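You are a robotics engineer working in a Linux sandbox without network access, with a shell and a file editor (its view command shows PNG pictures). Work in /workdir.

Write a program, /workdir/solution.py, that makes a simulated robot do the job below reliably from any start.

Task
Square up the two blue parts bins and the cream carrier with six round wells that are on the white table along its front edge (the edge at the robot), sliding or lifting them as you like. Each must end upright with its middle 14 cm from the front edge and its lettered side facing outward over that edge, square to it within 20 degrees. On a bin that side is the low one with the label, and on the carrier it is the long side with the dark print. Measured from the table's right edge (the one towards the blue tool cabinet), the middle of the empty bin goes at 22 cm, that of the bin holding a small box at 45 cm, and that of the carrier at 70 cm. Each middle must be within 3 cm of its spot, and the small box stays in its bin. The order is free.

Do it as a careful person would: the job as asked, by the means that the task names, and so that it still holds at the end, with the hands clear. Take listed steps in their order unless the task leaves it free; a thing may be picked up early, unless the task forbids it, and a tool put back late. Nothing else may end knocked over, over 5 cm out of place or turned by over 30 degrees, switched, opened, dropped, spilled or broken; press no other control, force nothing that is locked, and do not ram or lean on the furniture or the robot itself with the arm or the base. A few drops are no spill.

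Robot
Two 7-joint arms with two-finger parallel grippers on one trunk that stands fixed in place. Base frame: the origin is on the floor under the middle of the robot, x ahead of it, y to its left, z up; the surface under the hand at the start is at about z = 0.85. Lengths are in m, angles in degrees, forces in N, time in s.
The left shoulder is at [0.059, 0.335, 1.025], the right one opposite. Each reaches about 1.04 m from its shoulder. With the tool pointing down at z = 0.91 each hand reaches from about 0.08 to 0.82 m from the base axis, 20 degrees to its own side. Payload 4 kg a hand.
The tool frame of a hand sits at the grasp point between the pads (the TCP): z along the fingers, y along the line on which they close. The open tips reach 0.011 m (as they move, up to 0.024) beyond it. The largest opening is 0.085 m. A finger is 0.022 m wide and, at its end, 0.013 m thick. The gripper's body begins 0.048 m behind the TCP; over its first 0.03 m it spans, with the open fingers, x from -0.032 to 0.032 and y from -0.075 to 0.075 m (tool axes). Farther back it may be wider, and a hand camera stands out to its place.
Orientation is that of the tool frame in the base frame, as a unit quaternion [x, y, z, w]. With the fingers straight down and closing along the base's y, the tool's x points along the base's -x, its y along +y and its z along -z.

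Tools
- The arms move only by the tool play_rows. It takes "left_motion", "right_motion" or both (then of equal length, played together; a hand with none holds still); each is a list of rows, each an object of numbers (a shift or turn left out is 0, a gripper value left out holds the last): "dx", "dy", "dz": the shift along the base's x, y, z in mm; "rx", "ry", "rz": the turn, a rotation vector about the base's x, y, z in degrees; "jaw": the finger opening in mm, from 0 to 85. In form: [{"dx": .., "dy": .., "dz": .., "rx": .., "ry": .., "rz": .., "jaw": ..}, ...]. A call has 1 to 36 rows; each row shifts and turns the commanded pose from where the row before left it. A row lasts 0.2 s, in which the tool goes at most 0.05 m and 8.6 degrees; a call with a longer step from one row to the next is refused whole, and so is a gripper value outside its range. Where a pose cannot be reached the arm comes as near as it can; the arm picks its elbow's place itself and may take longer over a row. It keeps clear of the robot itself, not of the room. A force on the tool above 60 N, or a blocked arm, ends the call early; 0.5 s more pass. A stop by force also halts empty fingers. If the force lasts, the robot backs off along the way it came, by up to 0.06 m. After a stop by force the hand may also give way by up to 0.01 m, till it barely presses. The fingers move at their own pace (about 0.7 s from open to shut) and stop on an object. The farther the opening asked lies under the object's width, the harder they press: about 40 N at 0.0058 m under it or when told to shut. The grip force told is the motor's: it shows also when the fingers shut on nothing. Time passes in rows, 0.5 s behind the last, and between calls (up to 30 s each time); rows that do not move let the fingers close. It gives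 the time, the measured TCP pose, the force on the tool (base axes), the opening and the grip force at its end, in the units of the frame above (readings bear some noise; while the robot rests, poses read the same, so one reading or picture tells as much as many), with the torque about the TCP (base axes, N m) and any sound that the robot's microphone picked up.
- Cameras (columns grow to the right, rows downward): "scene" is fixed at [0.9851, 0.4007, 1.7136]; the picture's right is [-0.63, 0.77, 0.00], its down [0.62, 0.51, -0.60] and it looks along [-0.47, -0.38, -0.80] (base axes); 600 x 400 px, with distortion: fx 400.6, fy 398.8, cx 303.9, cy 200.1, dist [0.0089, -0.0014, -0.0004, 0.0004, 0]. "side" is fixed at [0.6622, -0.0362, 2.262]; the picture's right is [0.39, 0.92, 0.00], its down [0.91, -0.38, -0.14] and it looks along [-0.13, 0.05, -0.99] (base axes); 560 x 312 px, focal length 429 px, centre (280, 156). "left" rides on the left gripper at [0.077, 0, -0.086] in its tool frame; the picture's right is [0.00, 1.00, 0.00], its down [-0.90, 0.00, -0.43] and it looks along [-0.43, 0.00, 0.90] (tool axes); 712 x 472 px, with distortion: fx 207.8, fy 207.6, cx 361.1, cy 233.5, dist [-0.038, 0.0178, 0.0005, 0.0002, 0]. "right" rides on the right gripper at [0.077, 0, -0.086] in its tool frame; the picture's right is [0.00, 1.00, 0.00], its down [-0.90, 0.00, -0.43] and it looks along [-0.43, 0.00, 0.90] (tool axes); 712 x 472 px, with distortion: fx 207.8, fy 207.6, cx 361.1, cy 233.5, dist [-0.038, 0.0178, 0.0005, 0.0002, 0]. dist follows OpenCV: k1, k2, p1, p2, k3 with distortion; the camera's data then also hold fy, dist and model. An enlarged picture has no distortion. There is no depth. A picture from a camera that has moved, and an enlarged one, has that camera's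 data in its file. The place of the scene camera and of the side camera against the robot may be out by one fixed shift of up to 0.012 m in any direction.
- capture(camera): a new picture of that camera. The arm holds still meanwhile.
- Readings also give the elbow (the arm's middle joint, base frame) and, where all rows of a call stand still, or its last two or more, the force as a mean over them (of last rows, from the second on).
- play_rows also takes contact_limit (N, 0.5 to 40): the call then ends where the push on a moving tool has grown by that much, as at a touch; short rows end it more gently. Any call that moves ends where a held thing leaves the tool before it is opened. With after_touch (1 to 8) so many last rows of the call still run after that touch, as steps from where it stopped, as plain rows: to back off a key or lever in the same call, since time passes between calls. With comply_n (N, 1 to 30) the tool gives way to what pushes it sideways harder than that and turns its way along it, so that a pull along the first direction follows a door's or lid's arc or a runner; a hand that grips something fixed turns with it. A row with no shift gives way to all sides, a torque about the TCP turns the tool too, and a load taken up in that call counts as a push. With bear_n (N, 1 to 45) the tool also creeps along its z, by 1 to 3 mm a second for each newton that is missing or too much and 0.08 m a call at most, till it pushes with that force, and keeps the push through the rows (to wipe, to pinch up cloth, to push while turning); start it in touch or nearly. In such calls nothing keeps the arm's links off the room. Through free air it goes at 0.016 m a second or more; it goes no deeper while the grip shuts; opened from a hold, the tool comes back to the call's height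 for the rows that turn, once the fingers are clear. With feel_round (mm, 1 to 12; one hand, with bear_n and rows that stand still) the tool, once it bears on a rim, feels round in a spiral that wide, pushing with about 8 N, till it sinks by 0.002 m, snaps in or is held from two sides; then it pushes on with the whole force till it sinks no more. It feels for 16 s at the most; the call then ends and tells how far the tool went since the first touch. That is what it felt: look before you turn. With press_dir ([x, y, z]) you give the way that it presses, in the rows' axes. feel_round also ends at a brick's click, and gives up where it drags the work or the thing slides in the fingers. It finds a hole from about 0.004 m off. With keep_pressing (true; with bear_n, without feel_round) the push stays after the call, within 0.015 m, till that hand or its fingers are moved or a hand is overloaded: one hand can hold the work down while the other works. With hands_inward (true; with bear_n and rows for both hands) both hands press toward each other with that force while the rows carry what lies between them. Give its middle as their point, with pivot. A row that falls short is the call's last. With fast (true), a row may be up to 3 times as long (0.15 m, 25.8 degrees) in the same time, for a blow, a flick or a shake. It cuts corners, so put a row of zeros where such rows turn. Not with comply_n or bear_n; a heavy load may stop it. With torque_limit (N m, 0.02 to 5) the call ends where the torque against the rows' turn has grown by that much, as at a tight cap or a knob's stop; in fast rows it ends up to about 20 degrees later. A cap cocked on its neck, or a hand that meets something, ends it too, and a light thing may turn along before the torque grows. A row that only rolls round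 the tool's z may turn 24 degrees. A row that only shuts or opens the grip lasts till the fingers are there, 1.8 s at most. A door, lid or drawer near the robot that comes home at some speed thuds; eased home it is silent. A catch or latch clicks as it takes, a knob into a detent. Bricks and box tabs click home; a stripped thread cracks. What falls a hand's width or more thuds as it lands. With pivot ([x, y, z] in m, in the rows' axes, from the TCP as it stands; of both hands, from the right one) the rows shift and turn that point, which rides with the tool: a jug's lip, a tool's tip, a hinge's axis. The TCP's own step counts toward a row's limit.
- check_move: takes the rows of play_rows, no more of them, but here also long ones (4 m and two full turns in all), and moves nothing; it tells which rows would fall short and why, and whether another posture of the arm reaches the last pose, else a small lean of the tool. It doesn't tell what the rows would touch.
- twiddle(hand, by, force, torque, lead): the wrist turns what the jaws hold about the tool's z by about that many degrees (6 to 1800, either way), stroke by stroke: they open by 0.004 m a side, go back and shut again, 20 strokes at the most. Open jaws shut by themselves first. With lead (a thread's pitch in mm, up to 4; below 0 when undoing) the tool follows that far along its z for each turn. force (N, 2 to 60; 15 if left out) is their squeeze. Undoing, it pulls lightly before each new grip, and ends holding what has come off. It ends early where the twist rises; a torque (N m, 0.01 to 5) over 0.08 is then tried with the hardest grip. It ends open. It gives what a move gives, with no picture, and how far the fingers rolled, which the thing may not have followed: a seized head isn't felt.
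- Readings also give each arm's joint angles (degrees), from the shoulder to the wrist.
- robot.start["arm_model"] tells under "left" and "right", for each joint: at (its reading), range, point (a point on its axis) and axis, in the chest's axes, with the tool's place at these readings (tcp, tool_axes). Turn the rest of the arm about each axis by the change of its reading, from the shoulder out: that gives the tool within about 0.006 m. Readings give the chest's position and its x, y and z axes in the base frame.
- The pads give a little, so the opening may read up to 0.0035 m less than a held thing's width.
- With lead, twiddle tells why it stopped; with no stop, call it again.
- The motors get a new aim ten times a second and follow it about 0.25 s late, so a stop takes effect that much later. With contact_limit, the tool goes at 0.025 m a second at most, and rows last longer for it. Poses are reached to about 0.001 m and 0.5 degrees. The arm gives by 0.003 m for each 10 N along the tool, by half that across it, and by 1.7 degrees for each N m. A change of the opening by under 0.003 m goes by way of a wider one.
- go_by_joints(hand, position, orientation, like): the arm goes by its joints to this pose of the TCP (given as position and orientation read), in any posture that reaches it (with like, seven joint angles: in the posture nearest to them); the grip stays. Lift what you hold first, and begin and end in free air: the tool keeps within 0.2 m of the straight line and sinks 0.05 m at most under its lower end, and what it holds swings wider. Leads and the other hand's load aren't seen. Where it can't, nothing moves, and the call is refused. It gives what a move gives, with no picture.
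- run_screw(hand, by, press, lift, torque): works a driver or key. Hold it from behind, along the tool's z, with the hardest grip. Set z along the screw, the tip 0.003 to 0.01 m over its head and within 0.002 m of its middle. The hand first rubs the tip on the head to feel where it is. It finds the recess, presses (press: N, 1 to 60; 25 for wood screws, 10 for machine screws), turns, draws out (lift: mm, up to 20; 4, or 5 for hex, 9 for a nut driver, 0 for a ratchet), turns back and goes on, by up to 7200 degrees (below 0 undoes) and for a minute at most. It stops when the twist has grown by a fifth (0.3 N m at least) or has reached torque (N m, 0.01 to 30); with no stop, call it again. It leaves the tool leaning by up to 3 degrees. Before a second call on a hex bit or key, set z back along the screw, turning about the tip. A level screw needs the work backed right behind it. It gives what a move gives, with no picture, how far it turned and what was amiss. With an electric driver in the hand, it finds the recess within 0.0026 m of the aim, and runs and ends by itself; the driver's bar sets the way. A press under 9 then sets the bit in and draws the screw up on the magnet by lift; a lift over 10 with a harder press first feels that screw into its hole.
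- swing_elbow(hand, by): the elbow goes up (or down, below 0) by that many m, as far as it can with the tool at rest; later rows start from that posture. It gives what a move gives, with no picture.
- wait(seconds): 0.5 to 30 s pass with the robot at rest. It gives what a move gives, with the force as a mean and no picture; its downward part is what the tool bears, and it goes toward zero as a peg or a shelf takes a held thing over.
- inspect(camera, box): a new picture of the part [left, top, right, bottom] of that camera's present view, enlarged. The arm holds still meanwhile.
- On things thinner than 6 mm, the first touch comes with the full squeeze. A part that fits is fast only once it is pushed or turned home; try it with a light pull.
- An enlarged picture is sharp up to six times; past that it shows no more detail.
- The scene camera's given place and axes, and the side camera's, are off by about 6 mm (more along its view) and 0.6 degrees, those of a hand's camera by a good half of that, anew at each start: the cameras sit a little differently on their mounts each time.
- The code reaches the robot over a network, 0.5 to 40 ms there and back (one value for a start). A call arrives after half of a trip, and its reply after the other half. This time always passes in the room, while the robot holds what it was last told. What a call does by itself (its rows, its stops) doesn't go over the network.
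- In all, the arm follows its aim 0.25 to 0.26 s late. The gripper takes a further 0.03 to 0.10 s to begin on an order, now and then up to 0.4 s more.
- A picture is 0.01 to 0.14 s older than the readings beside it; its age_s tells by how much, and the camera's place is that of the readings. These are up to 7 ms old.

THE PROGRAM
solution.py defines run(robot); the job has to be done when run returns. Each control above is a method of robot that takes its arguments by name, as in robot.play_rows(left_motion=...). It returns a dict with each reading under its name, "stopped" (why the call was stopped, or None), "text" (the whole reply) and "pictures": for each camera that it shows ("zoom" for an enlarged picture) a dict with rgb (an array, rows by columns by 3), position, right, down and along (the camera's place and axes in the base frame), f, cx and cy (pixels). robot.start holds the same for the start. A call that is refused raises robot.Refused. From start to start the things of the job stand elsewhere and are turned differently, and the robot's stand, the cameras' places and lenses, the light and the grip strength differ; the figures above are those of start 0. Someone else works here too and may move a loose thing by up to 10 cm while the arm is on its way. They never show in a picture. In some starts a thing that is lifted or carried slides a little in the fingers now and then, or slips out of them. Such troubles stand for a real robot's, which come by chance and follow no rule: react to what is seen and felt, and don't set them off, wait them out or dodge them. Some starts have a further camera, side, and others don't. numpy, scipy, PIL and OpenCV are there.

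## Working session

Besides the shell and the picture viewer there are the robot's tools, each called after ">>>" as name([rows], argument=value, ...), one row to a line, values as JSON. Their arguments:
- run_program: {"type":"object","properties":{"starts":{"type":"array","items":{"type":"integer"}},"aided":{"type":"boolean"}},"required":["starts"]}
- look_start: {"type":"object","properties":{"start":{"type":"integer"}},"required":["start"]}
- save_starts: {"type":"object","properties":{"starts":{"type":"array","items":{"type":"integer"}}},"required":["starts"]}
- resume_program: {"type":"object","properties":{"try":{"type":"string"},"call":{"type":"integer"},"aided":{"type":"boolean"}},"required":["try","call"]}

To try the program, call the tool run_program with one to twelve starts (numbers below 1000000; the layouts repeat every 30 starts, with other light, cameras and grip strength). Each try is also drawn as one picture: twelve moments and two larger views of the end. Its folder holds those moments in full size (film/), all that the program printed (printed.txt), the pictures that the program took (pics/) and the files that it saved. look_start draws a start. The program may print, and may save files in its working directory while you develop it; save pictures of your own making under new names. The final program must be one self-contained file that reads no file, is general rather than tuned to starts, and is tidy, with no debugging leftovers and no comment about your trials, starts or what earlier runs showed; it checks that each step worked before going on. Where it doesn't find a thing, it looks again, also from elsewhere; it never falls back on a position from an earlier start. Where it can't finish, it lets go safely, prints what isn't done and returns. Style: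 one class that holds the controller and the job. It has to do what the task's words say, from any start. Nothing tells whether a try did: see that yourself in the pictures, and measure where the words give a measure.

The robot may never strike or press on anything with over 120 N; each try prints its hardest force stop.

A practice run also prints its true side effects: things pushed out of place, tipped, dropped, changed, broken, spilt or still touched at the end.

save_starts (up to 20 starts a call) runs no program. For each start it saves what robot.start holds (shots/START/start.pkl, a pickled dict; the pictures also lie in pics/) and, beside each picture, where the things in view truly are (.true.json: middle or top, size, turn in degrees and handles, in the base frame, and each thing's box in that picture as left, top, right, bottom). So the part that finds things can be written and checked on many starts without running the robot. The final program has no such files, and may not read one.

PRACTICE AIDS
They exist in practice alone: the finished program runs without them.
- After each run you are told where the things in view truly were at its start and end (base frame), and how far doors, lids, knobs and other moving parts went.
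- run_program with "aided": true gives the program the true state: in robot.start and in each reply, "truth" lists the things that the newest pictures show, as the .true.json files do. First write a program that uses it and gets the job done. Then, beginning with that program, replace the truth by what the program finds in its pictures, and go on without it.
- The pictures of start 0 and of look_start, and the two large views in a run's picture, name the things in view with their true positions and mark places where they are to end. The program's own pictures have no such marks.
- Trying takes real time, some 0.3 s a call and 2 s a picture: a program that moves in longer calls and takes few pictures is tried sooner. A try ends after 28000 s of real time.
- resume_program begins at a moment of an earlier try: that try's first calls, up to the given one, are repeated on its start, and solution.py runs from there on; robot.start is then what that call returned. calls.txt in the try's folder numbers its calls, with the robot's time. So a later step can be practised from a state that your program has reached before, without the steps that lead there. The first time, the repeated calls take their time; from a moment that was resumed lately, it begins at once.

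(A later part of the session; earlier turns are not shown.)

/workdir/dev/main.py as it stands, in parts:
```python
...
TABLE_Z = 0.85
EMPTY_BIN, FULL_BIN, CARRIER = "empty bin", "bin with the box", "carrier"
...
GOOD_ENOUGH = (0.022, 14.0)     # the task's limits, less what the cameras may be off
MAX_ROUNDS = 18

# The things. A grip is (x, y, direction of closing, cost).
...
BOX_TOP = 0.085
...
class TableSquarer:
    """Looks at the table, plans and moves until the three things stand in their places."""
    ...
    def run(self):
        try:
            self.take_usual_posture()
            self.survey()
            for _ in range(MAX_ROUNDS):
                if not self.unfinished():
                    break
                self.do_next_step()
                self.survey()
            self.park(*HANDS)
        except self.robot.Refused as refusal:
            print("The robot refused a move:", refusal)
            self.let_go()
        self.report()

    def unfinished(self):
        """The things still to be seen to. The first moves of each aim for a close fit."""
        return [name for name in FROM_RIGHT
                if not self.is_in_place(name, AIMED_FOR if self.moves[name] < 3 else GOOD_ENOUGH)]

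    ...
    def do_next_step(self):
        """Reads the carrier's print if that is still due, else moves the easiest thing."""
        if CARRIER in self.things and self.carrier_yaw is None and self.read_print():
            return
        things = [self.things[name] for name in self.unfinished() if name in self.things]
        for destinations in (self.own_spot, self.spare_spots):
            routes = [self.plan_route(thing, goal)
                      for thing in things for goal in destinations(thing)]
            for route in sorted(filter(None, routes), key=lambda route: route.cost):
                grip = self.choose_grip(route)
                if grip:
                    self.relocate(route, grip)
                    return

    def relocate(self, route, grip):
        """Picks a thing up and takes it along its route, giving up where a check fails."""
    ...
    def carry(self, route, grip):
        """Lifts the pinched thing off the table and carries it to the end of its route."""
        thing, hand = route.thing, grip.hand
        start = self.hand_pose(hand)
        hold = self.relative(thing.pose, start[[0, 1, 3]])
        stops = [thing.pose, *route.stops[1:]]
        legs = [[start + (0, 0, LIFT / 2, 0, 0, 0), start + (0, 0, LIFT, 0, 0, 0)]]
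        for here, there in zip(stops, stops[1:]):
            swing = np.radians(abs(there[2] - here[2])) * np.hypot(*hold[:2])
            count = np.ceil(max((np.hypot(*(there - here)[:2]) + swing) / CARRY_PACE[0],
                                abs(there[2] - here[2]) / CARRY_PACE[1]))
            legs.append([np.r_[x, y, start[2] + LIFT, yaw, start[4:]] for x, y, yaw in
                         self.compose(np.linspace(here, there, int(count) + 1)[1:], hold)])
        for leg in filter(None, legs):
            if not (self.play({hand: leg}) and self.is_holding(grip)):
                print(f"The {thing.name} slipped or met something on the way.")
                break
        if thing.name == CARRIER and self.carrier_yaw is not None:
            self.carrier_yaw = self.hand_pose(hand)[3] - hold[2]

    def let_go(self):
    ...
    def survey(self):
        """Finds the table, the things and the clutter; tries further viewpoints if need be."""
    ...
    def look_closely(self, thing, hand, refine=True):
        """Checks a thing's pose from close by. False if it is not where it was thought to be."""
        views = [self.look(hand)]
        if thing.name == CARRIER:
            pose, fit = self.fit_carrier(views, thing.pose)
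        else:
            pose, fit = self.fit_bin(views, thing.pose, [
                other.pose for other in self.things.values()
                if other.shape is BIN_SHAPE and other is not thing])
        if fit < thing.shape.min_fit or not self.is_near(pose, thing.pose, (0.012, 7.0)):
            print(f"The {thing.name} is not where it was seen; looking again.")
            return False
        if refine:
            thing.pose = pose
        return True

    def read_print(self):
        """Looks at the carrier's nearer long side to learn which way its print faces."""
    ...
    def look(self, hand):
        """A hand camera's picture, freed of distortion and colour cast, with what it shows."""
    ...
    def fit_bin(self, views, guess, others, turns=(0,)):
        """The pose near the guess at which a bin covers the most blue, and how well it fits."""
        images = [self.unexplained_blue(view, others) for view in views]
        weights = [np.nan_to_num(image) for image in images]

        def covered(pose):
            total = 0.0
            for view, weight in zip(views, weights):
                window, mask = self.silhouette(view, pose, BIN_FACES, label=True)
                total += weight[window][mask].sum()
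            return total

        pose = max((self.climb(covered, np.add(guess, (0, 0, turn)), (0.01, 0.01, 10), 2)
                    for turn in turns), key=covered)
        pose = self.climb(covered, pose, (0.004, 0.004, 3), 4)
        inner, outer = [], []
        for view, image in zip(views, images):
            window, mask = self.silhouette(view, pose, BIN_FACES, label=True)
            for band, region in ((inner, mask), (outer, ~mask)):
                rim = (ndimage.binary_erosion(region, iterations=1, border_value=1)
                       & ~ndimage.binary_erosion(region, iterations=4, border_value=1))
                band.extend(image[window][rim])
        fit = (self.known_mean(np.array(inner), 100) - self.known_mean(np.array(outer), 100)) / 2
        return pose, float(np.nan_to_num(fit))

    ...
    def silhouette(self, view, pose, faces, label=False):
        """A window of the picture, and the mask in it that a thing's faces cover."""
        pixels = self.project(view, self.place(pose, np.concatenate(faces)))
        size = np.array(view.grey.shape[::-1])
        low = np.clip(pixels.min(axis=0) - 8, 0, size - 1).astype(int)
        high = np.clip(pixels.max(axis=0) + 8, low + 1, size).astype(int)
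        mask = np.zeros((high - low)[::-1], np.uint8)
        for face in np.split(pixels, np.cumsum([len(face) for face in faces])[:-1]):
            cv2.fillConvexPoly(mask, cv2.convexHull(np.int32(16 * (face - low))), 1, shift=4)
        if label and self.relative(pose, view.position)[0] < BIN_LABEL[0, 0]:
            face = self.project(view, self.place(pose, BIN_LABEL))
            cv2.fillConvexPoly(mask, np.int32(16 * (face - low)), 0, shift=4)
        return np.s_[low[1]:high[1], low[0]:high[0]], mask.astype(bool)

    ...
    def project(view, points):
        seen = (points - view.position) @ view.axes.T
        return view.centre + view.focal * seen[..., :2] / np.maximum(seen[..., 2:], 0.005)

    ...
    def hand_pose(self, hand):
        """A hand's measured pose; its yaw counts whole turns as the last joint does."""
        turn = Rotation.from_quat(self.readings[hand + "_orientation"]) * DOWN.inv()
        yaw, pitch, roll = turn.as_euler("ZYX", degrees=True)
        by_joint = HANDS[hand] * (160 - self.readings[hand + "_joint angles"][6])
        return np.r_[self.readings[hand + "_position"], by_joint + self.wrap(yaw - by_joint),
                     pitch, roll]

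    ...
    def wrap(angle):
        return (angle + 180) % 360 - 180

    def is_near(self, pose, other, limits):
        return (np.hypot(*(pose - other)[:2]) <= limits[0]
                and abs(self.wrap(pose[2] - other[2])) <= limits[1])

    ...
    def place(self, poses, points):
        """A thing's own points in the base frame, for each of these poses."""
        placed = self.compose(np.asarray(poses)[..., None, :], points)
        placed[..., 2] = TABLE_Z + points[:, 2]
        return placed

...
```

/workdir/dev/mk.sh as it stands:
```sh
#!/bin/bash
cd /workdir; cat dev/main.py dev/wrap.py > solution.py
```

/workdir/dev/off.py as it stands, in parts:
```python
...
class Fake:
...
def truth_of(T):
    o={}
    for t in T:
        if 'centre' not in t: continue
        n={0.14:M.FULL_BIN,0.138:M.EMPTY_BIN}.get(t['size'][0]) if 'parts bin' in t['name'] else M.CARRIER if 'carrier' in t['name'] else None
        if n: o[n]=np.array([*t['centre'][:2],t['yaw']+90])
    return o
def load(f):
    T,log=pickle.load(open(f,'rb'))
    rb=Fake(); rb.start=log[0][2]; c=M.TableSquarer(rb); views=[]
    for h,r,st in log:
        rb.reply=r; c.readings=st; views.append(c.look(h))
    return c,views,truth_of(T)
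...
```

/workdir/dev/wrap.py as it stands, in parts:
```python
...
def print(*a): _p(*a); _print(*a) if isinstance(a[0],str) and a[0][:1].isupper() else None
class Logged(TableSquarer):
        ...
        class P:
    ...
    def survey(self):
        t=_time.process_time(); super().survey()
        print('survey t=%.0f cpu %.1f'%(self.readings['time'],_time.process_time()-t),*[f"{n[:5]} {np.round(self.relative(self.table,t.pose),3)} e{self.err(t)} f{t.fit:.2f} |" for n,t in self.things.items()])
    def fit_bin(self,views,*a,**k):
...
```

```bash
cd /workdir; for s in 1 2 3 4 5 6 8 9 10; do echo == $s; grep -v "^    gap\|^Done\|^survey\|STOP stopped in row [4-7] " runs/008_start$s/dev.txt | cut -c1-170; done
```

```text
== 1
  close carri True d [ 1.   0.  -0.6] fit 1.00 e [ 1.5 -1.  -1.4] pic 5
  ink 0.414
move bin w right hold [   0.025   -0.066 -180.   ] pitch 0 gcost 0.68 rcost 0.18 [[0.56, -0.01, 50.38], [0.56, -0.01, 50.38], [0.56, -0.01, 50.38], [0.43, 0.07, -0.2]]
  close bin w True d [4. 1. 0.] fit 0.79 e [1.  0.5 0.4] pic 10
  close bin w True d [ 1.  -1.  -0.4] fit 0.71 e [1.  0.5 0.4] pic 11
move empty right hold [   0.005   -0.066 -180.   ] pitch 0 gcost 0.31 rcost 0.17 [[0.58, -0.24, 9.25], [0.58, -0.24, 9.25], [0.58, -0.24, 9.25], [0.43, -0.16, -0.2]]
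  close empty True d [ 3.5 -2.5  0.8] fit 0.96 e [-1. -2.  0.] pic 16
The empty bin is not where it was seen; looking again.
  close empty False d [-46.   37.    0.9] fit 0.87 e [ 48. -40.   0.] pic 17
move empty right hold [   0.005    0.066 -180.   ] pitch 0 gcost 0.30 rcost 0.11 [[0.53, -0.2, 9.25], [0.48, -0.18, 4.53], [0.48, -0.18, 4.53], [0.43, -0.16, -0.2]]
  close empty True d [2. 0. 0.] fit 0.92 e [-1.5  1.  -0.8] pic 22
  close empty True d [-1.  0.  0.] fit 0.75 e [-1.5  1.  -0.8] pic 23
move carri left hold [ 0.  0. 90.] pitch 0 gcost 0.29 rcost 0.25 [[0.63, 0.44, 49.2], [0.63, 0.44, 49.2], [0.63, 0.44, 49.2], [0.43, 0.32, -0.2]]
  close carri True d [ 1.8  3.5 -0.5] fit 1.00 e [ 2.3  2.3 -1.3] pic 28
  close carri True d [ 0.  -1.4  1.2] fit 1.00 e [ 2.3  2.3 -1.3] pic 29
time 156.7
== 2
  close carri True d [ 1.1  2.8 -0.4] fit 1.00 e [ 1.3  0.9 -0.7] pic 5
  ink 0.399
move bin w right hold [   0.025   -0.066 -180.   ] pitch 0 gcost 0.52 rcost 0.19 [[0.56, -0.05, 50.0], [0.49, -0.02, 24.62], [0.49, -0.02, 24.62], [0.43, 0.02, -0.75]]
  close bin w True d [4.5 0.5 0. ] fit 0.73 e [2.5 0.5 0. ] pic 10
The bin with the box is not where it was seen; looking again.
  close bin w False d [0. 0. 0.] fit 0.58 e [2.5 0.5 0. ] pic 11
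move bin w right hold [   0.045   -0.066 -180.   ] pitch 0 gcost 0.69 rcost 0.19 [[0.56, -0.05, 50.0], [0.56, -0.05, 50.0], [0.56, -0.05, 50.0], [0.43, 0.02, -0.75]]
  close bin w True d [6.  0.5 0.4] fit 0.75 e [3.5 1.  0.4] pic 16
  close bin w True d [ 0.  -0.5 -0.4] fit 0.73 e [3.5 1.  0.4] pic 17
move carri left hold [ 0.  0. 90.] pitch 0 gcost 0.29 rcost 0.23 [[0.62, 0.36, 49.5], [0.43, 0.27, -0.75], [0.43, 0.27, -0.75], [0.43, 0.27, -0.75]]
  close carri True d [-2.   4.3  0.4] fit 1.00 e [-1.5  1.8 -0.1] pic 22
  close carri True d [ 2.2 -0.2 -0.7] fit 1.00 e [-1.5  1.8 -0.1] pic 23
move empty right hold [   0.005    0.066 -180.   ] pitch 0 gcost 0.28 rcost 0.25 [[0.62, -0.31, 60.38], [0.62, -0.31, 60.38], [0.62, -0.31, 60.38], [0.42, -0.21, -0.75]]
  close empty True d [ 3. -2.  0.] fit 0.92 e [ 0.5 -1.  -0.6] pic 28
  close empty True d [-1.   0.  -0.4] fit 0.69 e [ 0.5 -1.  -0.6] pic 29
time 154.1
== 3
  close carri True d [ 0.   1.1 -0.8] fit 1.00 e [-0.7 -1.4 -1.1] pic 5
  ink 0.243
move bin w left hold [ 0.074  0.    90.   ] pitch 0 gcost 0.73 rcost 0.18 [[0.56, -0.01, 50.38], [0.56, -0.01, 50.38], [0.56, -0.01, 50.38], [0.43, 0.07, -0.15]]
  close bin w True d [ 0.   0.  -0.4] fit 0.95 e [-2. -1.  0.] pic 10
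  close bin w True d [-1.   0.   0.4] fit 0.67 e [-2. -1.  0.] pic 11
move carri left hold [ 0.  0. 90.] pitch 0 gcost 0.30 rcost 0.23 [[0.64, 0.31, 50.0], [0.64, 0.31, 50.0], [0.64, 0.31, 50.0], [0.43, 0.32, -0.15]]
  close carri True d [ 0.   1.7 -0.2] fit 1.00 e [-0.5 -0.5 -0.2] pic 16
  close carri True d [-2.8 -5.   3.4] fit 0.83 e [-0.5 -0.5 -0.2] pic 17
move empty right hold [   0.005   -0.066 -540.   ] pitch 0 gcost 0.31 rcost 0.34 [[0.67, -0.31, 266.5], [0.67, -0.31, 266.5], [0.67, -0.31, 266.5], [0.43, -0.16, 359.85]]
  close empty True d [ 0.  -1.5  0.4] fit 0.96 e [-2.  -1.5 -0.1] pic 22
  close empty True d [ 0.5  0.5 -0.4] fit 0.85 e [-2.  -1.5 -0.1] pic 23
  STOP stopped in row 2 (right hand): the force on the tool changed by as much as was asked; the commanded pose now lies on the row's line, as far along as the tool got {
time 134.4
== 4
  close carri True d [ 1.5  1.4 -0.2] fit 1.00 e [ 0.8 -1.2 -0.2] pic 5
  ink 0.414
move bin w right hold [   0.025   -0.066 -180.   ] pitch 0 gcost 0.49 rcost 0.18 [[0.56, -0.1, 49.25], [0.5, -0.07, 24.6], [0.5, -0.07, 24.6], [0.43, -0.03, -0.05]]
  close bin w True d [5.  2.  0.8] fit 0.86 e [3. 2. 0.] pic 10
  close bin w True d [0.5 0.  0. ] fit 0.74 e [3. 2. 0.] pic 11
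move carri left hold [ 0.  0. 90.] pitch 0 gcost 0.30 rcost 0.26 [[0.66, 0.29, 49.5], [0.55, 0.26, 24.72], [0.55, 0.26, 24.72], [0.43, 0.22, -0.05]]
  close carri True d [4.5 1.7 1.1] fit 1.00 e [ 3.8 -1.   0.6] pic 16
  close carri True d [-0.1 -0.5 -0.4] fit 1.00 e [ 3.8 -1.   0.6] pic 17
move empty right hold [   0.074    0.    -450.   ] pitch 0 gcost 0.66 rcost 0.36 [[0.61, -0.38, 214.25], [0.52, -0.32, 287.1], [0.52, -0.32, 287.1], [0.43, -0.26, 359.95]
  close empty True d [ 4.  -2.   0.4] fit 0.89 e [ 2.   0.5 -0.4] pic 22
The empty bin is not where it was seen; looking again.
  close empty False d [-1.   0.5  1.5] fit 0.41 e [ 2.   0.5 -0.4] pic 23
move empty right hold [   0.074   -0.025 -450.   ] pitch 0 gcost 0.76 rcost 0.36 [[0.61, -0.38, 214.25], [0.61, -0.38, 214.25], [0.61, -0.38, 214.25], [0.43, -0.26, 359.9
  close empty True d [ 4.5 -3.5  0.8] fit 0.94 e [ 2.5 -0.5  0. ] pic 28
  close empty True d [-1.   0.   0.4] fit 0.68 e [ 2.5 -0.5  0. ] pic 29
time 163.7
== 5
  close carri True d [ 3.   0.4 -1. ] fit 1.00 e [-0.1 -1.6 -0.4] pic 5
  ink 0.244
move carri left hold [ 0.  0. 90.] pitch 0 gcost 0.62 rcost 0.27 [[0.71, 0.42, 50.4], [0.71, 0.42, 50.4], [0.71, 0.42, 50.4], [0.48, 0.32, 0.1]]
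  close carri True d [4.  3.  0.8] fit 1.00 e [1.5 1.3 1.2] pic 10
  close carri True d [-1.4 -5.5  2.2] fit 0.78 e [1.5 1.3 1.2] pic 11
move bin w left hold [  0.045   0.066 180.   ] pitch 0 gcost 0.82 rcost 1.21 [[0.61, -0.0, 50.0], [0.61, -0.0, 50.0], [0.61, -0.0, 50.0], [0.48, 0.07, 0.1]]
  close bin w True d [0.5 4.  0. ] fit 0.81 e [-2.   4.5  0. ] pic 16
  close bin w True d [ 2.  -0.5 -0.8] fit 0.78 e [-2.   4.5  0. ] pic 17
move empty right hold [   0.005   -0.066 -540.   ] pitch 0 gcost 0.32 rcost 0.28 [[0.68, -0.21, 266.5], [0.58, -0.18, 313.3], [0.58, -0.18, 313.3], [0.48, -0.16, 360.1]]
  close empty True d [-1.5  0.5  0.8] fit 0.88 e [-1.5  2.   0.2] pic 22
  close empty True d [-1.  -1.  -0.4] fit 0.74 e [-1.5  2.   0.2] pic 23
time 160.3
== 6
  close carri True d [ 0.5 -1.9 -0.6] fit 1.00 e [-1.2 -1.9 -0.5] pic 5
  ink 0.332
move bin w left hold [ 0.074  0.    90.   ] pitch 0 gcost 0.72 rcost 0.18 [[0.56, -0.0, 50.0], [0.43, 0.07, 0.0], [0.43, 0.07, 0.0], [0.43, 0.07, 0.0]]
  close bin w True d [ 2. -2.  0.] fit 0.82 e [-1. -2.  0.] pic 10
  close bin w True d [ 1.5 -2.   0. ] fit 0.76 e [-1. -2.  0.] pic 11
move carri left hold [ 0.  0. 90.] pitch 0 gcost 0.28 rcost 0.20 [[0.6, 0.36, 49.95], [0.6, 0.36, 49.95], [0.6, 0.36, 49.95], [0.43, 0.32, 0.0]]
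  close carri True d [ 2.2 -1.4  0.2] fit 1.00 e [ 0.8 -1.5  0.2] pic 16
  close carri True d [-5.6 -0.6  3. ] fit 0.84 e [ 0.8 -1.5  0.2] pic 17
move empty right hold [   0.005   -0.066 -180.   ] pitch 0 gcost 0.33 rcost 0.23 [[0.65, -0.22, 10.0], [0.65, -0.22, 10.0], [0.65, -0.22, 10.0], [0.43, -0.16, 0.0]]
  close empty True d [ 6.  -1.  -0.4] fit 0.78 e [ 2.  -0.5 -0.4] pic 22
  close empty True d [ 0.  -1.5  0.4] fit 0.77 e [ 2.  -0.5 -0.4] pic 23
time 130.0
== 8
  close carri True d [1.  0.2 0. ] fit 1.00 e [-1.  -1.5 -0.9] pic 5
  ink 0.270
move bin w right hold [   0.025   -0.066 -180.   ] pitch 0 gcost 0.46 rcost 0.18 [[0.56, -0.06, 50.38], [0.56, -0.06, 50.38], [0.56, -0.06, 50.38], [0.43, 0.02, 0.05]]
  close bin w True d [0. 2. 0.] fit 0.72 e [-2.5  1.5  0.4] pic 10
The bin with the box is not where it was seen; looking again.
  close bin w False d [ 4.  -0.5  0.8] fit 0.59 e [-2.5  1.5  0.4] pic 11
move bin w right hold [   0.045   -0.066 -180.   ] pitch 0 gcost 0.67 rcost 0.18 [[0.56, -0.06, 50.0], [0.49, -0.02, 25.03], [0.49, -0.02, 25.03], [0.43, 0.02, 0.05]]
  close bin w True d [1.  4.  1.5] fit 0.73 e [-2.5  3.   1.5] pic 16
  close bin w True d [ 3.  -2.  -1.1] fit 0.62 e [-2.5  3.   1.5] pic 17
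move empty right hold [   0.005   -0.066 -540.   ] pitch 0 gcost 0.31 rcost 0.23 [[0.64, -0.28, 321.5], [0.64, -0.28, 321.5], [0.64, -0.28, 321.5], [0.43, -0.21, 360.05]]
  close empty True d [4.  3.5 0. ] fit 0.92 e [1.  2.5 0.5] pic 22
The empty bin is not where it was seen; looking again.
  close empty False d [0. 0. 0.] fit 0.59 e [1.  2.5 0.5] pic 23
move empty right hold [  -0.015   -0.066 -540.   ] pitch 0 gcost 0.39 rcost 0.23 [[0.64, -0.28, 321.5], [0.53, -0.24, 340.78], [0.53, -0.24, 340.78], [0.43, -0.21, 360.05
  close empty True d [3.5 2.5 0. ] fit 0.90 e [0.5 2.5 0.5] pic 28
The empty bin is not where it was seen; looking again.
  close empty False d [-1.  -2.  -0.8] fit 0.58 e [0.5 2.5 0.5] pic 29
move empty right hold [   0.025   -0.066 -540.   ] pitch 0 gcost 0.40 rcost 0.23 [[0.64, -0.28, 321.5], [0.64, -0.28, 321.5], [0.64, -0.28, 321.5], [0.43, -0.21, 360.05]]
  close empty True d [2.  2.5 0. ] fit 0.92 e [-0.5  2.   0.5] pic 34
The empty bin is not where it was seen; looking again.
  close empty False d [ 0.  -1.5  0.4] fit 0.59 e [-0.5  2.   0.5] pic 35
move empty right hold [  -0.015    0.066 -540.   ] pitch 0 gcost 0.44 rcost 0.23 [[0.64, -0.28, 321.5], [0.64, -0.28, 321.5], [0.64, -0.28, 321.5], [0.43, -0.21, 360.05]]
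  close empty True d [3.5 2.  0. ] fit 0.84 e [0.5 1.5 0.5] pic 40
  close empty True d [0.  0.5 0. ] fit 0.74 e [0.5 1.5 0.5] pic 41
move carri left hold [ 0.  0. 90.] pitch 0 gcost 0.29 rcost 0.25 [[0.63, 0.38, 49.65], [0.43, 0.27, 0.05], [0.43, 0.27, 0.05], [0.43, 0.27, 0.05]]
  close carri True d [4.  0.  0.8] fit 1.00 e [ 1.4 -0.1  0.4] pic 46
  close carri True d [-1.7 -1.5  1.7] fit 0.99 e [ 1.4 -0.1  0.4] pic 47
time 243.8
== 9
  close carri True d [ 1.9 -0.1  0.1] fit 1.00 e [-1.6 -5.   0. ] pic 5
  ink 0.259
move bin w right hold [   0.045   -0.066 -180.   ] pitch 0 gcost 0.47 rcost 0.19 [[0.51, -0.06, 50.0], [0.44, -0.02, 25.08], [0.44, -0.02, 25.08], [0.38, 0.02, 0.15]]
  close bin w True d [3.  7.  0.5] fit 0.78 e [1.  3.5 0.5] pic 10
  close bin w True d [ 2.5 -1.5 -0.8] fit 0.72 e [1.  3.5 0.5] pic 11
move empty right hold [   0.005    0.066 -180.   ] pitch 0 gcost 0.29 rcost 0.20 [[0.56, -0.28, 24.25], [0.56, -0.28, 24.25], [0.56, -0.28, 24.25], [0.38, -0.21, 0.15]]
  close empty True d [ 5.   3.  -0.4] fit 0.85 e [ 2.   1.  -0.1] pic 16
The empty bin is not where it was seen; looking again.
  close empty False d [0.  0.  0.4] fit 0.59 e [ 2.   1.  -0.1] pic 17
move empty right hold [   0.005   -0.066 -180.   ] pitch 0 gcost 0.30 rcost 0.20 [[0.56, -0.28, 24.25], [0.56, -0.28, 24.25], [0.56, -0.28, 24.25], [0.38, -0.21, 0.15]]
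  close empty True d [6.5 2.  0.5] fit 0.91 e [2.5 1.  0.8] pic 22
  close empty True d [-0.5 -0.5 -0.8] fit 0.76 e [2.5 1.  0.8] pic 23
move carri left hold [ 0.  0. 90.] pitch 0 gcost 0.27 rcost 0.23 [[0.56, 0.37, 50.1], [0.47, 0.32, 25.12], [0.47, 0.32, 25.12], [0.38, 0.27, 0.15]]
  close carri True d [7.  1.5 0.2] fit 1.00 e [ 3.8 -3.   0.3] pic 28
  close carri True d [-0.8 -0.9  0.8] fit 1.00 e [ 3.8 -3.   0.3] pic 29
time 161.1
== 10
  close carri True d [0.5 0.  0.2] fit 1.00 e [-2.  -1.2  0. ] pic 5
  ink 0.464
move bin w right hold [   0.025   -0.066 -180.   ] pitch 0 gcost 0.52 rcost 0.18 [[0.56, -0.05, 50.75], [0.56, -0.05, 50.75], [0.56, -0.05, 50.75], [0.43, 0.02, 0.0]]
  close bin w True d [ 5.5  0.5 -0.4] fit 0.74 e [3.5 0.5 0.4] pic 10
  close bin w True d [-0.5  1.   0. ] fit 0.75 e [3.5 0.5 0.4] pic 11
move carri left hold [ 0.  0. 90.] pitch 0 gcost 0.30 rcost 0.23 [[0.64, 0.26, 49.9], [0.64, 0.26, 49.9], [0.64, 0.26, 49.9], [0.43, 0.27, 0.0]]
  close carri True d [ 2.2  0.2 -0.3] fit 1.00 e [ 0.5 -1.5 -0.4] pic 16
  close carri True d [-0.8 -1.3  1.5] fit 1.00 e [ 0.5 -1.5 -0.4] pic 17
move empty right hold [   0.005    0.066 -180.   ] pitch 0 gcost 0.28 rcost 0.26 [[0.62, -0.33, 60.75], [0.53, -0.27, 30.38], [0.53, -0.27, 30.38], [0.43, -0.21, 0.0]]
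The empty bin is not where it was seen; looking again.
  close empty False d [65.  28.  -1.5] fit 0.90 e [-65.  -28.5   1.8] pic 22
move empty right hold [   0.005    0.066 -180.   ] pitch 0 gcost 0.31 rcost 0.31 [[0.7, -0.29, 59.25], [0.7, -0.29, 59.25], [0.7, -0.29, 59.25], [0.43, -0.21, 0.0]]
  close empty True d [ 6.   1.  -0.8] fit 0.87 e [ 1.5  0.5 -0.5] pic 27
  close empty True d [-1.   0.   0.4] fit 0.70 e [ 1.5  0.5 -0.5] pic 28
time 147.6
```

```bash
cd /workdir; cut -c1-260 runs/008_start7/dev.txt
```

```text
survey t=3 cpu 5.9 empty [ 0.304  0.112 55.925] e[-4.   1.  -0.9] f0.90 | bin w [ 0.273  0.372 49.8  ] e[-4.  -0.5  0. ] f0.87 | carri [ 0.299  0.811 49.4  ] e[-3.5 -1.4 -0.4] f1.00 |
  close carri True d [ 1.8 -0.7 -0.1] fit 1.00 e [-1.7 -2.1 -0.5] pic 5
  ink 0.314
survey t=17 cpu 4.0 empty [ 0.303  0.112 54.8  ] e[-4.5  1.  -2. ] f0.88 | bin w [ 0.273  0.372 49.8  ] e[-4.  -0.5  0. ] f0.88 | carri [ 0.299  0.809 49.7  ] e[-2.7 -2.9 -0.1] f1.00 |
move bin w right hold [   0.025   -0.066 -180.   ] pitch 0 gcost 0.72 rcost 0.18 [[0.61, -0.11, 50.0], [0.61, -0.11, 50.0], [0.61, -0.11, 50.0], [0.48, -0.03, 0.2]]
  close bin w True d [ 5.  -0.5  0. ] fit 0.72 e [ 1. -1.  0.] pic 10
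    gap 0.0278 F [1.1, 0.6, -0.6] T [-0.03, -0.03, 0.02] z 1.010 
    gap 0.0278 F [0.2, -0.6, 0.3] T [0.02, -0.02, 0.01] z 0.938 
  close bin w True d [0. 0. 0.] fit 0.62 e [ 1. -1.  0.] pic 11
    gap 0.0029 F [-0.3, -0.3, -2.4] T [-0.06, -0.18, 0.03] z 0.953 
    gap 0.0029 F [0.2, -1.3, -2.1] T [-0.09, -0.19, 0.0] z 0.954 
    gap 0.0029 F [-0.4, 0.5, -3.4] T [-0.15, -0.14, 0.0] z 0.953 
survey t=55 cpu 3.6 empty [ 0.304  0.112 56.3  ] e[-4.   1.  -0.5] f0.88 | bin w [ 0.136  0.453 -0.2  ] e[-4.  0.  0.] f0.84 | carri [ 0.299  0.81  49.65 ] e[-3.  -2.  -0.2] f1.00 |
move carri left hold [ 0.  0. 90.] pitch 0 gcost 0.29 rcost 0.22 [[0.64, 0.33, 49.85], [0.48, 0.22, 0.2], [0.48, 0.22, 0.2], [0.48, 0.22, 0.2]]
  close carri True d [3.5 2.1 0.8] fit 1.00 e [0.5 0.1 0.6] pic 16
    gap 0.0560 F [1.0, 0.2, 0.5] T [-0.04, 0.03, -0.03] z 1.010 
  STOP stopped in row 11 (left hand): the force on the tool changed by as much as was asked; the commanded pose now lies on the row's line, as far along as the tool got {'left': array([  0.638,   0.335,   0.9  , 140.993,   0.076,   0.216])}
    gap 0.0560 F [-0.7, 0.0, 2.0] T [0.01, 0.0, 0.04] z 0.900 
The fingers could not get round the carrier.
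survey t=81 cpu 3.3 empty [ 0.304  0.112 57.05 ] e[-4.   1.   0.2] f0.88 | bin w [ 0.136  0.453 -0.2  ] e[-4.   0.5  0. ] f0.83 | carri [ 0.359  0.804 48.9  ] e[-3.6 -1.2 -0.9] f1.00 |
move empty right hold [   0.005    0.066 -180.   ] pitch 0 gcost 0.29 rcost 0.23 [[0.64, -0.36, 57.25], [0.64, -0.36, 57.25], [0.64, -0.36, 57.25], [0.48, -0.26, 0.2]]
  close empty True d [ 4.  -2.  -0.4] fit 0.94 e [ 0.  -1.  -0.1] pic 21
    gap 0.0276 F [0.0, -0.1, 0.6] T [0.01, 0.01, 0.05] z 1.010 
    gap 0.0276 F [0.3, 0.5, 0.0] T [0.01, 0.01, 0.01] z 0.938 
  close empty True d [ 0.   0.5 -0.8] fit 0.66 e [ 0.  -1.  -0.1] pic 22
    gap 0.0031 F [-0.4, 0.0, -1.4] T [0.06, 0.05, 0.0] z 0.954 
    gap 0.0031 F [-0.2, 0.5, -1.3] T [0.03, 0.06, 0.01] z 0.953 
    gap 0.0031 F [0.4, 0.0, -1.1] T [0.07, 0.02, -0.01] z 0.953 
  STOP stopped in row 5 (right hand): the force on the tool changed by as much as was asked; the commanded pose now lies on the row's line, as far along as the tool got {'right': array([   0.483,   -0.19 ,    0.94 , -180.115,    0.802,   -0.001])}
survey t=116 cpu 4.1 empty [0.138 0.222 0.175] e[-3.5  1.   0.4] f0.87 | bin w [ 0.136  0.453 -0.2  ] e[-4.   0.5  0. ] f0.84 | carri [ 0.36   0.803 49.3  ] e[-3.5 -2.  -0.5] f1.00 |
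move carri left hold [ 0.  0. 90.] pitch 0 gcost 0.66 rcost 0.26 [[0.7, 0.33, 49.5], [0.59, 0.27, 24.85], [0.59, 0.27, 24.85], [0.48, 0.22, 0.2]]
  close carri True d [4.5 3.  0.2] fit 1.00 e [ 1.   1.  -0.3] pic 27
    gap 0.0565 F [-0.6, 0.1, 0.1] T [-0.01, 0.0, 0.01] z 1.010 
    gap 0.0565 F [0.5, 0.2, -0.1] T [-0.01, 0.0, -0.03] z 0.885 
  close carri True d [-1.5 -4.3  3.2] fit 0.87 e [ 1.   1.  -0.3] pic 28
    gap 0.0264 F [0.6, -1.1, -7.7] T [-0.01, 0.01, -0.01] z 0.900 
  STOP stopped in row 11 (left hand): the held thing left the tool; the commanded pose is now the measured one {'left': array([  0.605,   0.284,   0.904, 118.976,  -0.018,  -0.255])}
    gap 0.0000 F [0.1, -0.1, 0.2] T [-0.02, 0.01, 0.0] z 0.904 
The carrier slipped or met something on the way.
survey t=148 cpu 4.1 empty [ 0.137  0.222 -0.2  ] e[-4.   1.5  0. ] f0.86 | bin w [0.136 0.453 0.175] e[-3.5  0.5  0.4] f0.86 | carri [ 0.31   0.781 38.2  ] e[-4.  -1.1 -0.6] f1.00 |
move carri left hold [ 0.  0. 90.] pitch 0 gcost 0.50 rcost 0.20 [[0.65, 0.3, 38.4], [0.48, 0.22, 0.2], [0.48, 0.22, 0.2], [0.48, 0.22, 0.2]]
  close carri True d [4.8 1.5 0.7] fit 1.00 e [0.8 0.4 0.1] pic 33
    gap 0.0561 F [-0.2, 0.7, 0.7] T [-0.03, 0.01, 0.0] z 1.010 
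    gap 0.0561 F [0.0, 0.6, 0.1] T [-0.01, -0.01, 0.0] z 0.885 
  close carri True d [ 0.2  1.1 -0.8] fit 1.00 e [0.8 0.4 0.1] pic 34
    gap 0.0266 F [0.4, 0.1, -7.4] T [0.03, -0.01, -0.02] z 0.901 
  STOP stopped in row 7 (left hand): the held thing left the tool; the commanded pose is now the measured one {'left': array([  0.596,   0.276,   0.904, 116.402,  -0.292,   0.181])}
    gap 0.0002 F [0.0, -0.1, 0.4] T [0.06, 0.04, 0.0] z 0.904 
The carrier slipped or met something on the way.
survey t=179 cpu 3.5 empty [ 0.138  0.221 -0.2  ] e[-3.   0.5  0. ] f0.86 | bin w [ 0.136  0.453 -0.2  ] e[-3.5  0.5  0. ] f0.86 | carri [ 0.291  0.772 39.75 ] e[-3.6 -1.  -0. ] f1.00 |
move carri left hold [ 0.  0. 90.] pitch 0 gcost 0.49 rcost 0.19 [[0.63, 0.3, 39.95], [0.55, 0.26, 20.08], [0.55, 0.26, 20.08], [0.48, 0.22, 0.2]]
  close carri True d [ 4.   2.  -0.2] fit 1.00 e [ 0.4  1.  -0.2] pic 39
    gap 0.0564 F [0.5, -0.3, -0.3] T [0.01, 0.01, -0.03] z 1.009 
    gap 0.0564 F [-0.7, -0.1, -0.5] T [0.0, -0.01, 0.03] z 0.884 
  close carri True d [ 0.2 -1.   0.9] fit 1.00 e [ 0.4  1.  -0.2] pic 40
    gap 0.0266 F [-0.7, -0.4, -6.7] T [0.0, 0.0, -0.03] z 0.900 
    gap 0.0266 F [-0.3, 0.0, -7.6] T [0.0, -0.01, -0.03] z 0.900 
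    gap 0.0266 F [0.5, 0.8, -8.1] T [0.0, 0.01, -0.01] z 0.899 
  STOP stopped in row 5 (left hand): the force on the tool changed by as much as was asked; the commanded pose now lies on the row's line, as far along as the tool got {'left': array([ 0.475,  0.222,  0.884, 90.648, -0.162, -0.001])}
survey t=214 cpu 3.7 empty [ 0.137  0.221 -0.2  ] e[-4.   0.5  0. ] f0.86 | bin w [ 0.136  0.453 -0.2  ] e[-3.5  0.5  0. ] f0.84 | carri [0.136 0.7   0.5  ] e[-2.7  0.1 -0.3] f1.00 |
Done: the bin with the box is 13.6 cm from the front edge and 45.3 cm from the right edge, turned -0.2 deg.
Done: the empty bin is 13.7 cm from the front edge and 22.1 cm from the right edge, turned -0.2 deg.
Done: the carrier is 13.6 cm from the front edge and 70.0 cm from the right edge, turned 0.5 deg.
time 219.7
```

```bash
cd /workdir; cat > dev/show.py <<'E'
import sys,pickle,numpy as np,cv2
sys.path.insert(0,'dev')
import main as M
from off import Fake,truth_of
def view_of(run,i):
    L=pickle.load(open(f'runs/{run}/log.pkl','rb')); hand,r,st,me,things=L[i-1]
    rb=Fake(); rb.start=st; rb.reply=r; c=M.TableSquarer(rb); c.mount_error=me
    return c,c.look(hand),things,r,truth_of(r.get('truth') or [])
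if __name__=='__main__':
  ims=[]
  for a in sys.argv[1:]:
    run,i=a.split(':'); c,v,things,r,T=view_of(run,int(i))
    p=r['pictures'][v.hand]
    K=np.array([[v.focal[0],0,v.centre[0]],[0,v.focal[1],v.centre[1]],[0,0,1]])
    im=cv2.undistort(p['rgb'],K,np.array(p['dist']))[...,::-1].copy()
    im=np.clip((im/255.)**0.7*255,0,255).astype(np.uint8)
    b=np.dstack([np.where(np.isnan(v.blue),60,(v.blue+1)*127)]*3).astype(np.uint8); b[np.isnan(v.blue)]=(0,60,0)
    for n,pose in things.items():
        if n==M.CARRIER:
            an=np.radians(np.arange(0,360,15))
            for w in M.WELLS:
                for q in c.project(v,c.place(pose,w+0.025*np.c_[np.cos(an),np.sin(an),0*an])): cv2.circle(im,tuple(np.clip(q,-999,999).astype(int).tolist()),1,(0,0,255),-1)
            continue
        w,m=c.silhouette(v,pose,M.BIN_FACES,label=True); full=np.zeros(v.blue.shape,np.uint8); full[w]=m
        cs,_=cv2.findContours(full,cv2.RETR_LIST,cv2.CHAIN_APPROX_NONE)
        for x in (im,b): cv2.drawContours(x,cs,-1,(0,0,255),1)
    ims.append(np.hstack([im,b]))
  cv2.imwrite('dev/m.png',np.vstack(ims))
E
python3 dev/show.py 008_start4:23 008_start8:23 008_start3:17
```

```text
(no output)
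```

View /workdir/dev/m.png

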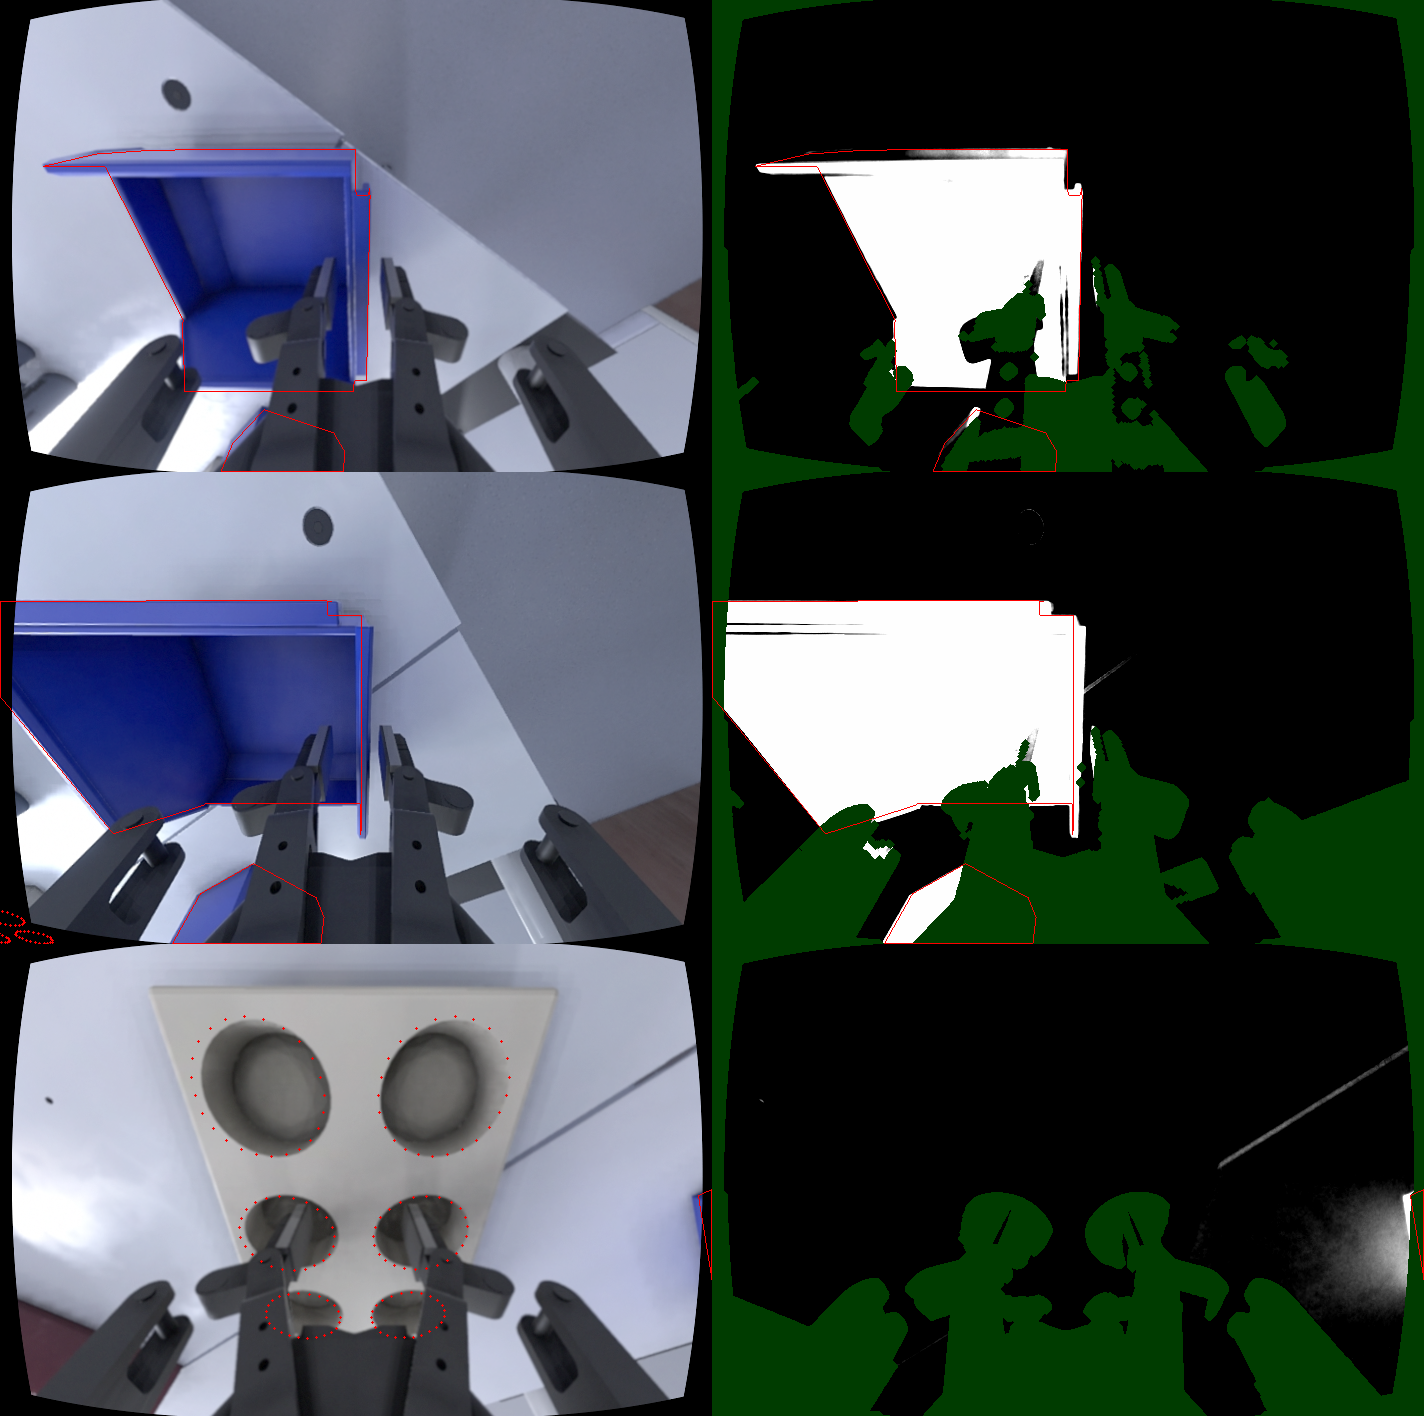

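View /workdir/runs/008_start7/film.png

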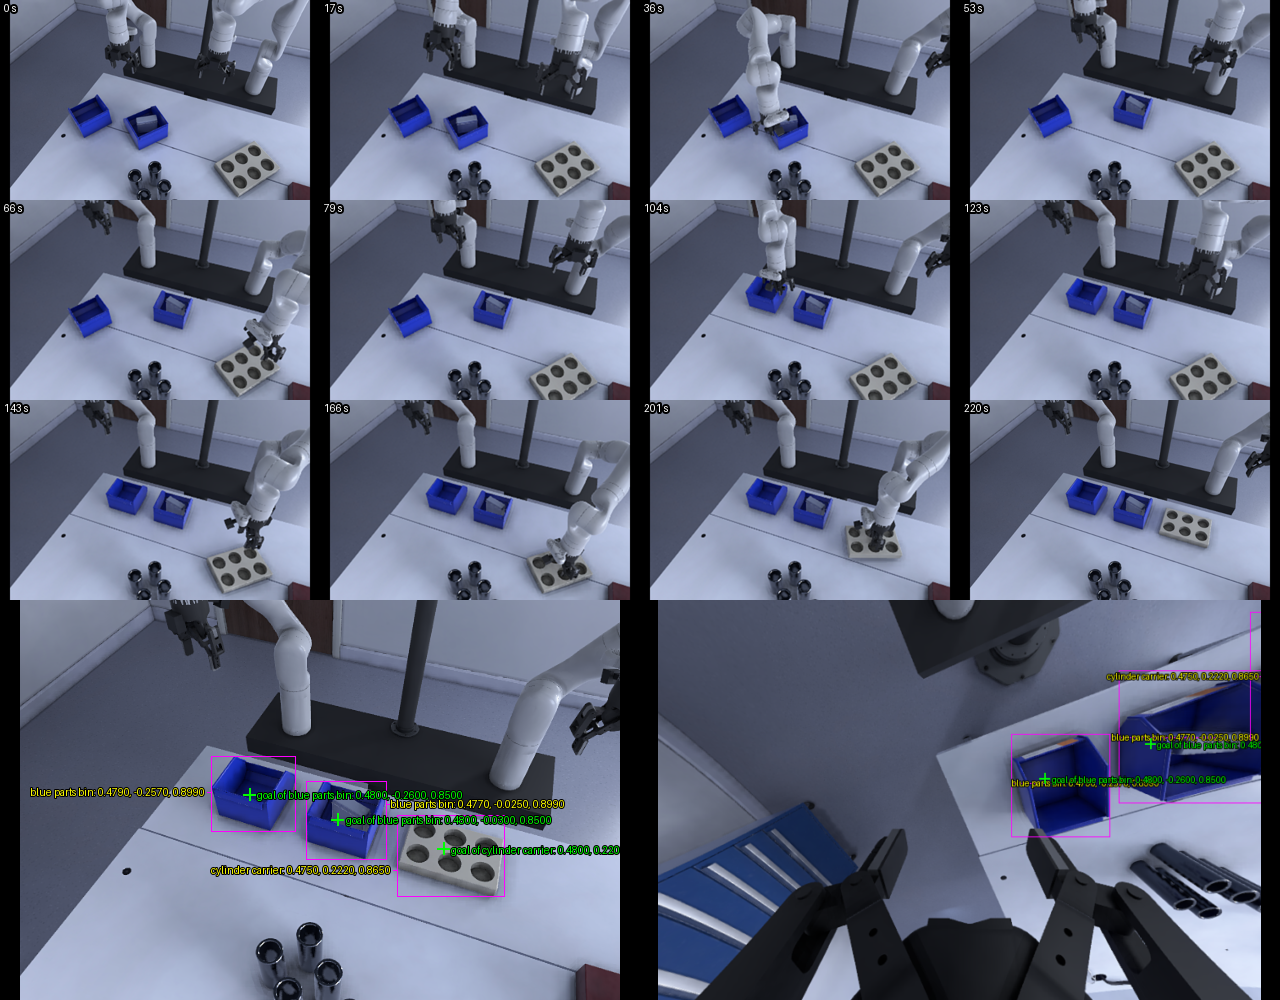

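```bash
cd /workdir; python3 - <<'E'
s=open('dev/main.py').read()
def rep(a,b):
    global s
    assert s.count(a)==1,(s.count(a),a)
    s=s.replace(a,b)
rep('''            for band, region in ((inner, mask), (outer, ~mask)):
                rim = (ndimage.binary_erosion(region, iterations=1, border_value=1)
                       & ~ndimage.binary_erosion(region, iterations=4, border_value=1))
                band.extend(image[window][rim])
''','''            pixel = np.linalg.norm(view.position - (*pose[:2], TABLE_Z + BOX_TOP)) / view.focal[0]
            for band, region in ((inner, mask), (outer, ~mask)):
                depth = pixel * ndimage.distance_transform_edt(region)
                band.extend(image[window][(depth > 0.002) & (depth < 0.007)])
''')
rep("pixels.min(axis=0) - 8, 0","pixels.min(axis=0) - 12, 0")
rep("pixels.max(axis=0) + 8, low","pixels.max(axis=0) + 12, low")
rep("if fit < thing.shape.min_fit or not self.is_near(pose, thing.pose, (0.012, 7.0)):","if fit < thing.shape.min_fit / 2 or not self.is_near(pose, thing.pose, UNMOVED):")
rep("MAX_ROUNDS = 18\n","UNMOVED = (0.013, 8.0)          # how far two sightings of a thing at rest may differ\nMAX_ROUNDS = 24\n")
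rep('''        if thing.name == CARRIER and self.carrier_yaw is not None:
            self.carrier_yaw = self.hand_pose(hand)[3] - hold[2]
''','''        if thing.name == CARRIER:
            self.carrier_yaw = None
''')
rep('''            for _ in range(MAX_ROUNDS):
                if not self.unfinished():
                    break
                self.do_next_step()
                self.survey()
''','''            idle_rounds = 0
            for _ in range(MAX_ROUNDS):
                if not self.unfinished() or idle_rounds == 2:
                    break
                idle_rounds = 0 if self.do_next_step() else idle_rounds + 1
                self.survey()
''')
rep('''        """Reads the carrier's print if that is still due, else moves the easiest thing."""
        if CARRIER in self.things and self.carrier_yaw is None and self.read_print():
            return
''','''        """Reads the carrier's print if due, else moves the easiest thing. False if stuck."""
        if CARRIER in self.things and self.carrier_yaw is None and self.read_print():
            return True
''')
rep('''                    self.relocate(route, grip)
                    return
''','''                    self.relocate(route, grip)
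                    return True
        return False
''')
open('dev/main.py','w').write(s)
s=open('dev/wrap.py').read()
rep("f{t.fit:.2f} |","f{t.fit:.2f} fill {getattr(t,'filling',0):.2f} |")
open('dev/wrap.py','w').write(s)
E
cat > dev/close.py <<'E'
import sys,glob,re,pickle,numpy as np
sys.path.insert(0,'dev')
import main as M
from show import view_of
from multiprocessing import Pool
def job(d):
    run=d.split('/')[1]; out=[]
    for l in open(d+'/dev.txt'):
        m=re.match(r'  close (.....) (\w+) .*fit (\S+).* pic (\d+)',l)
        if not m or m[1]=='carri': continue
        c,v,things,r,T=view_of(run,int(m[4])); n=[k for k in things if k[:5]==m[1]][0]
        p,f=c.fit_bin([v],things[n],[q for k,q in things.items() if k not in (n,M.CARRIER)])
        out.append(f'{m[3]}>{f:.2f}')
    return run,out
with Pool(6) as P:
    for r in P.map(job,sorted(glob.glob(sys.argv[1]))): print(r[0],*r[1])
E
nproc; python3 dev/close.py 'runs/008_*'; python3 dev/off.py 'runs/006_start[0-4]/log.pkl'; dev/mk.sh
```

```text
2
008_start1 0.79>0.95 0.71>0.85 0.96>0.99 0.87>0.97 0.92>0.99 0.75>0.95
008_start10 0.74>0.90 0.75>0.91 0.90>0.99 0.87>0.97 0.70>0.92
008_start2 0.73>0.93 0.58>0.77 0.75>0.88 0.73>0.78 0.92>0.99 0.69>0.88
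008_start3 0.95>0.99 0.67>0.89 0.96>0.97 0.85>0.98
008_start4 0.86>0.97 0.74>0.92 0.89>0.98 0.41>0.73 0.94>0.99 0.68>0.89
008_start5 0.81>0.88 0.78>0.92 0.88>0.97 0.74>0.96
008_start6 0.82>0.94 0.76>0.84 0.78>0.97 0.77>0.91
008_start7 0.72>0.90 0.62>0.80 0.94>0.99 0.66>0.86
008_start8 0.72>0.92 0.59>0.76 0.73>0.90 0.62>0.75 0.92>0.97 0.59>0.81 0.90>0.97 0.58>0.96 0.92>0.98 0.59>0.88 0.84>0.98 0.74>0.95
008_start9 0.78>0.87 0.72>0.81 0.85>0.97 0.59>0.78 0.91>0.98 0.76>0.95
006_start0 True 6.0s mount [-0.9 -1.1 -5. ] [1.4 2.1 8.1] table [-0.5  2.6  0.1]
     empty [-2.5  1.5 -0.5] fit 0.79 fill 0.00 0 | bin w [-2.  -1.  -0.8] fit 0.79 fill 0.19 253 | carri [-0.6 -3.   0.5] fit 1.00 fill 0.00 0 |
006_start1 True 5.2s mount [ 0.1 -3.5 -4.5] [ 1.  -3.2  0.4] table [-2.6  3.6 -0.2]
     empty [-5.   0.5 -1.1] fit 0.79 fill 0.00 0 | bin w [-3.   0.   0.8] fit 0.76 fill 0.20 268 | carri [ 0.8 -1.  -1. ] fit 1.00 fill 0.00 0 |
006_start2 True 6.9s mount [-2.  -1.5  0.9] [0.5 1.3 0.1] table [-0.6  3.4 -0. ]
     empty [-5.   1.  -0.2] fit 0.68 fill 0.00 0 | bin w [-3.   0.5 -0.4] fit 0.70 fill 0.20 260 | carri [-0.1 -1.7  0.1] fit 1.00 fill 0.00 0 |
006_start3 True 6.9s mount [ 3.4 -0.7  2.6] [ 0.  -1.  -2.6] table [-1.5  2.5 -0.1]
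     empty [-2.   1.  -0.1] fit 0.72 fill 0.00 0 | bin w [-2.5 -1.   0. ] fit 0.81 fill 0.21 278 | carri [-0.4 -2.1  0.3] fit 1.00 fill 0.00 0 |
006_start4 True 4.8s mount [ 2.  -0.1  0.6] [ 1.  -1.  -0.9] table [-1.1  3.1 -0.2]
     empty [-1.5  1.5  0. ] fit 0.80 fill 0.04 0 | bin w [-1.5  0.5 -0.4] fit 0.77 fill 0.20 282 | carri [ 2.  -1.  -0.1] fit 1.00 fill 0.00 0 |
```

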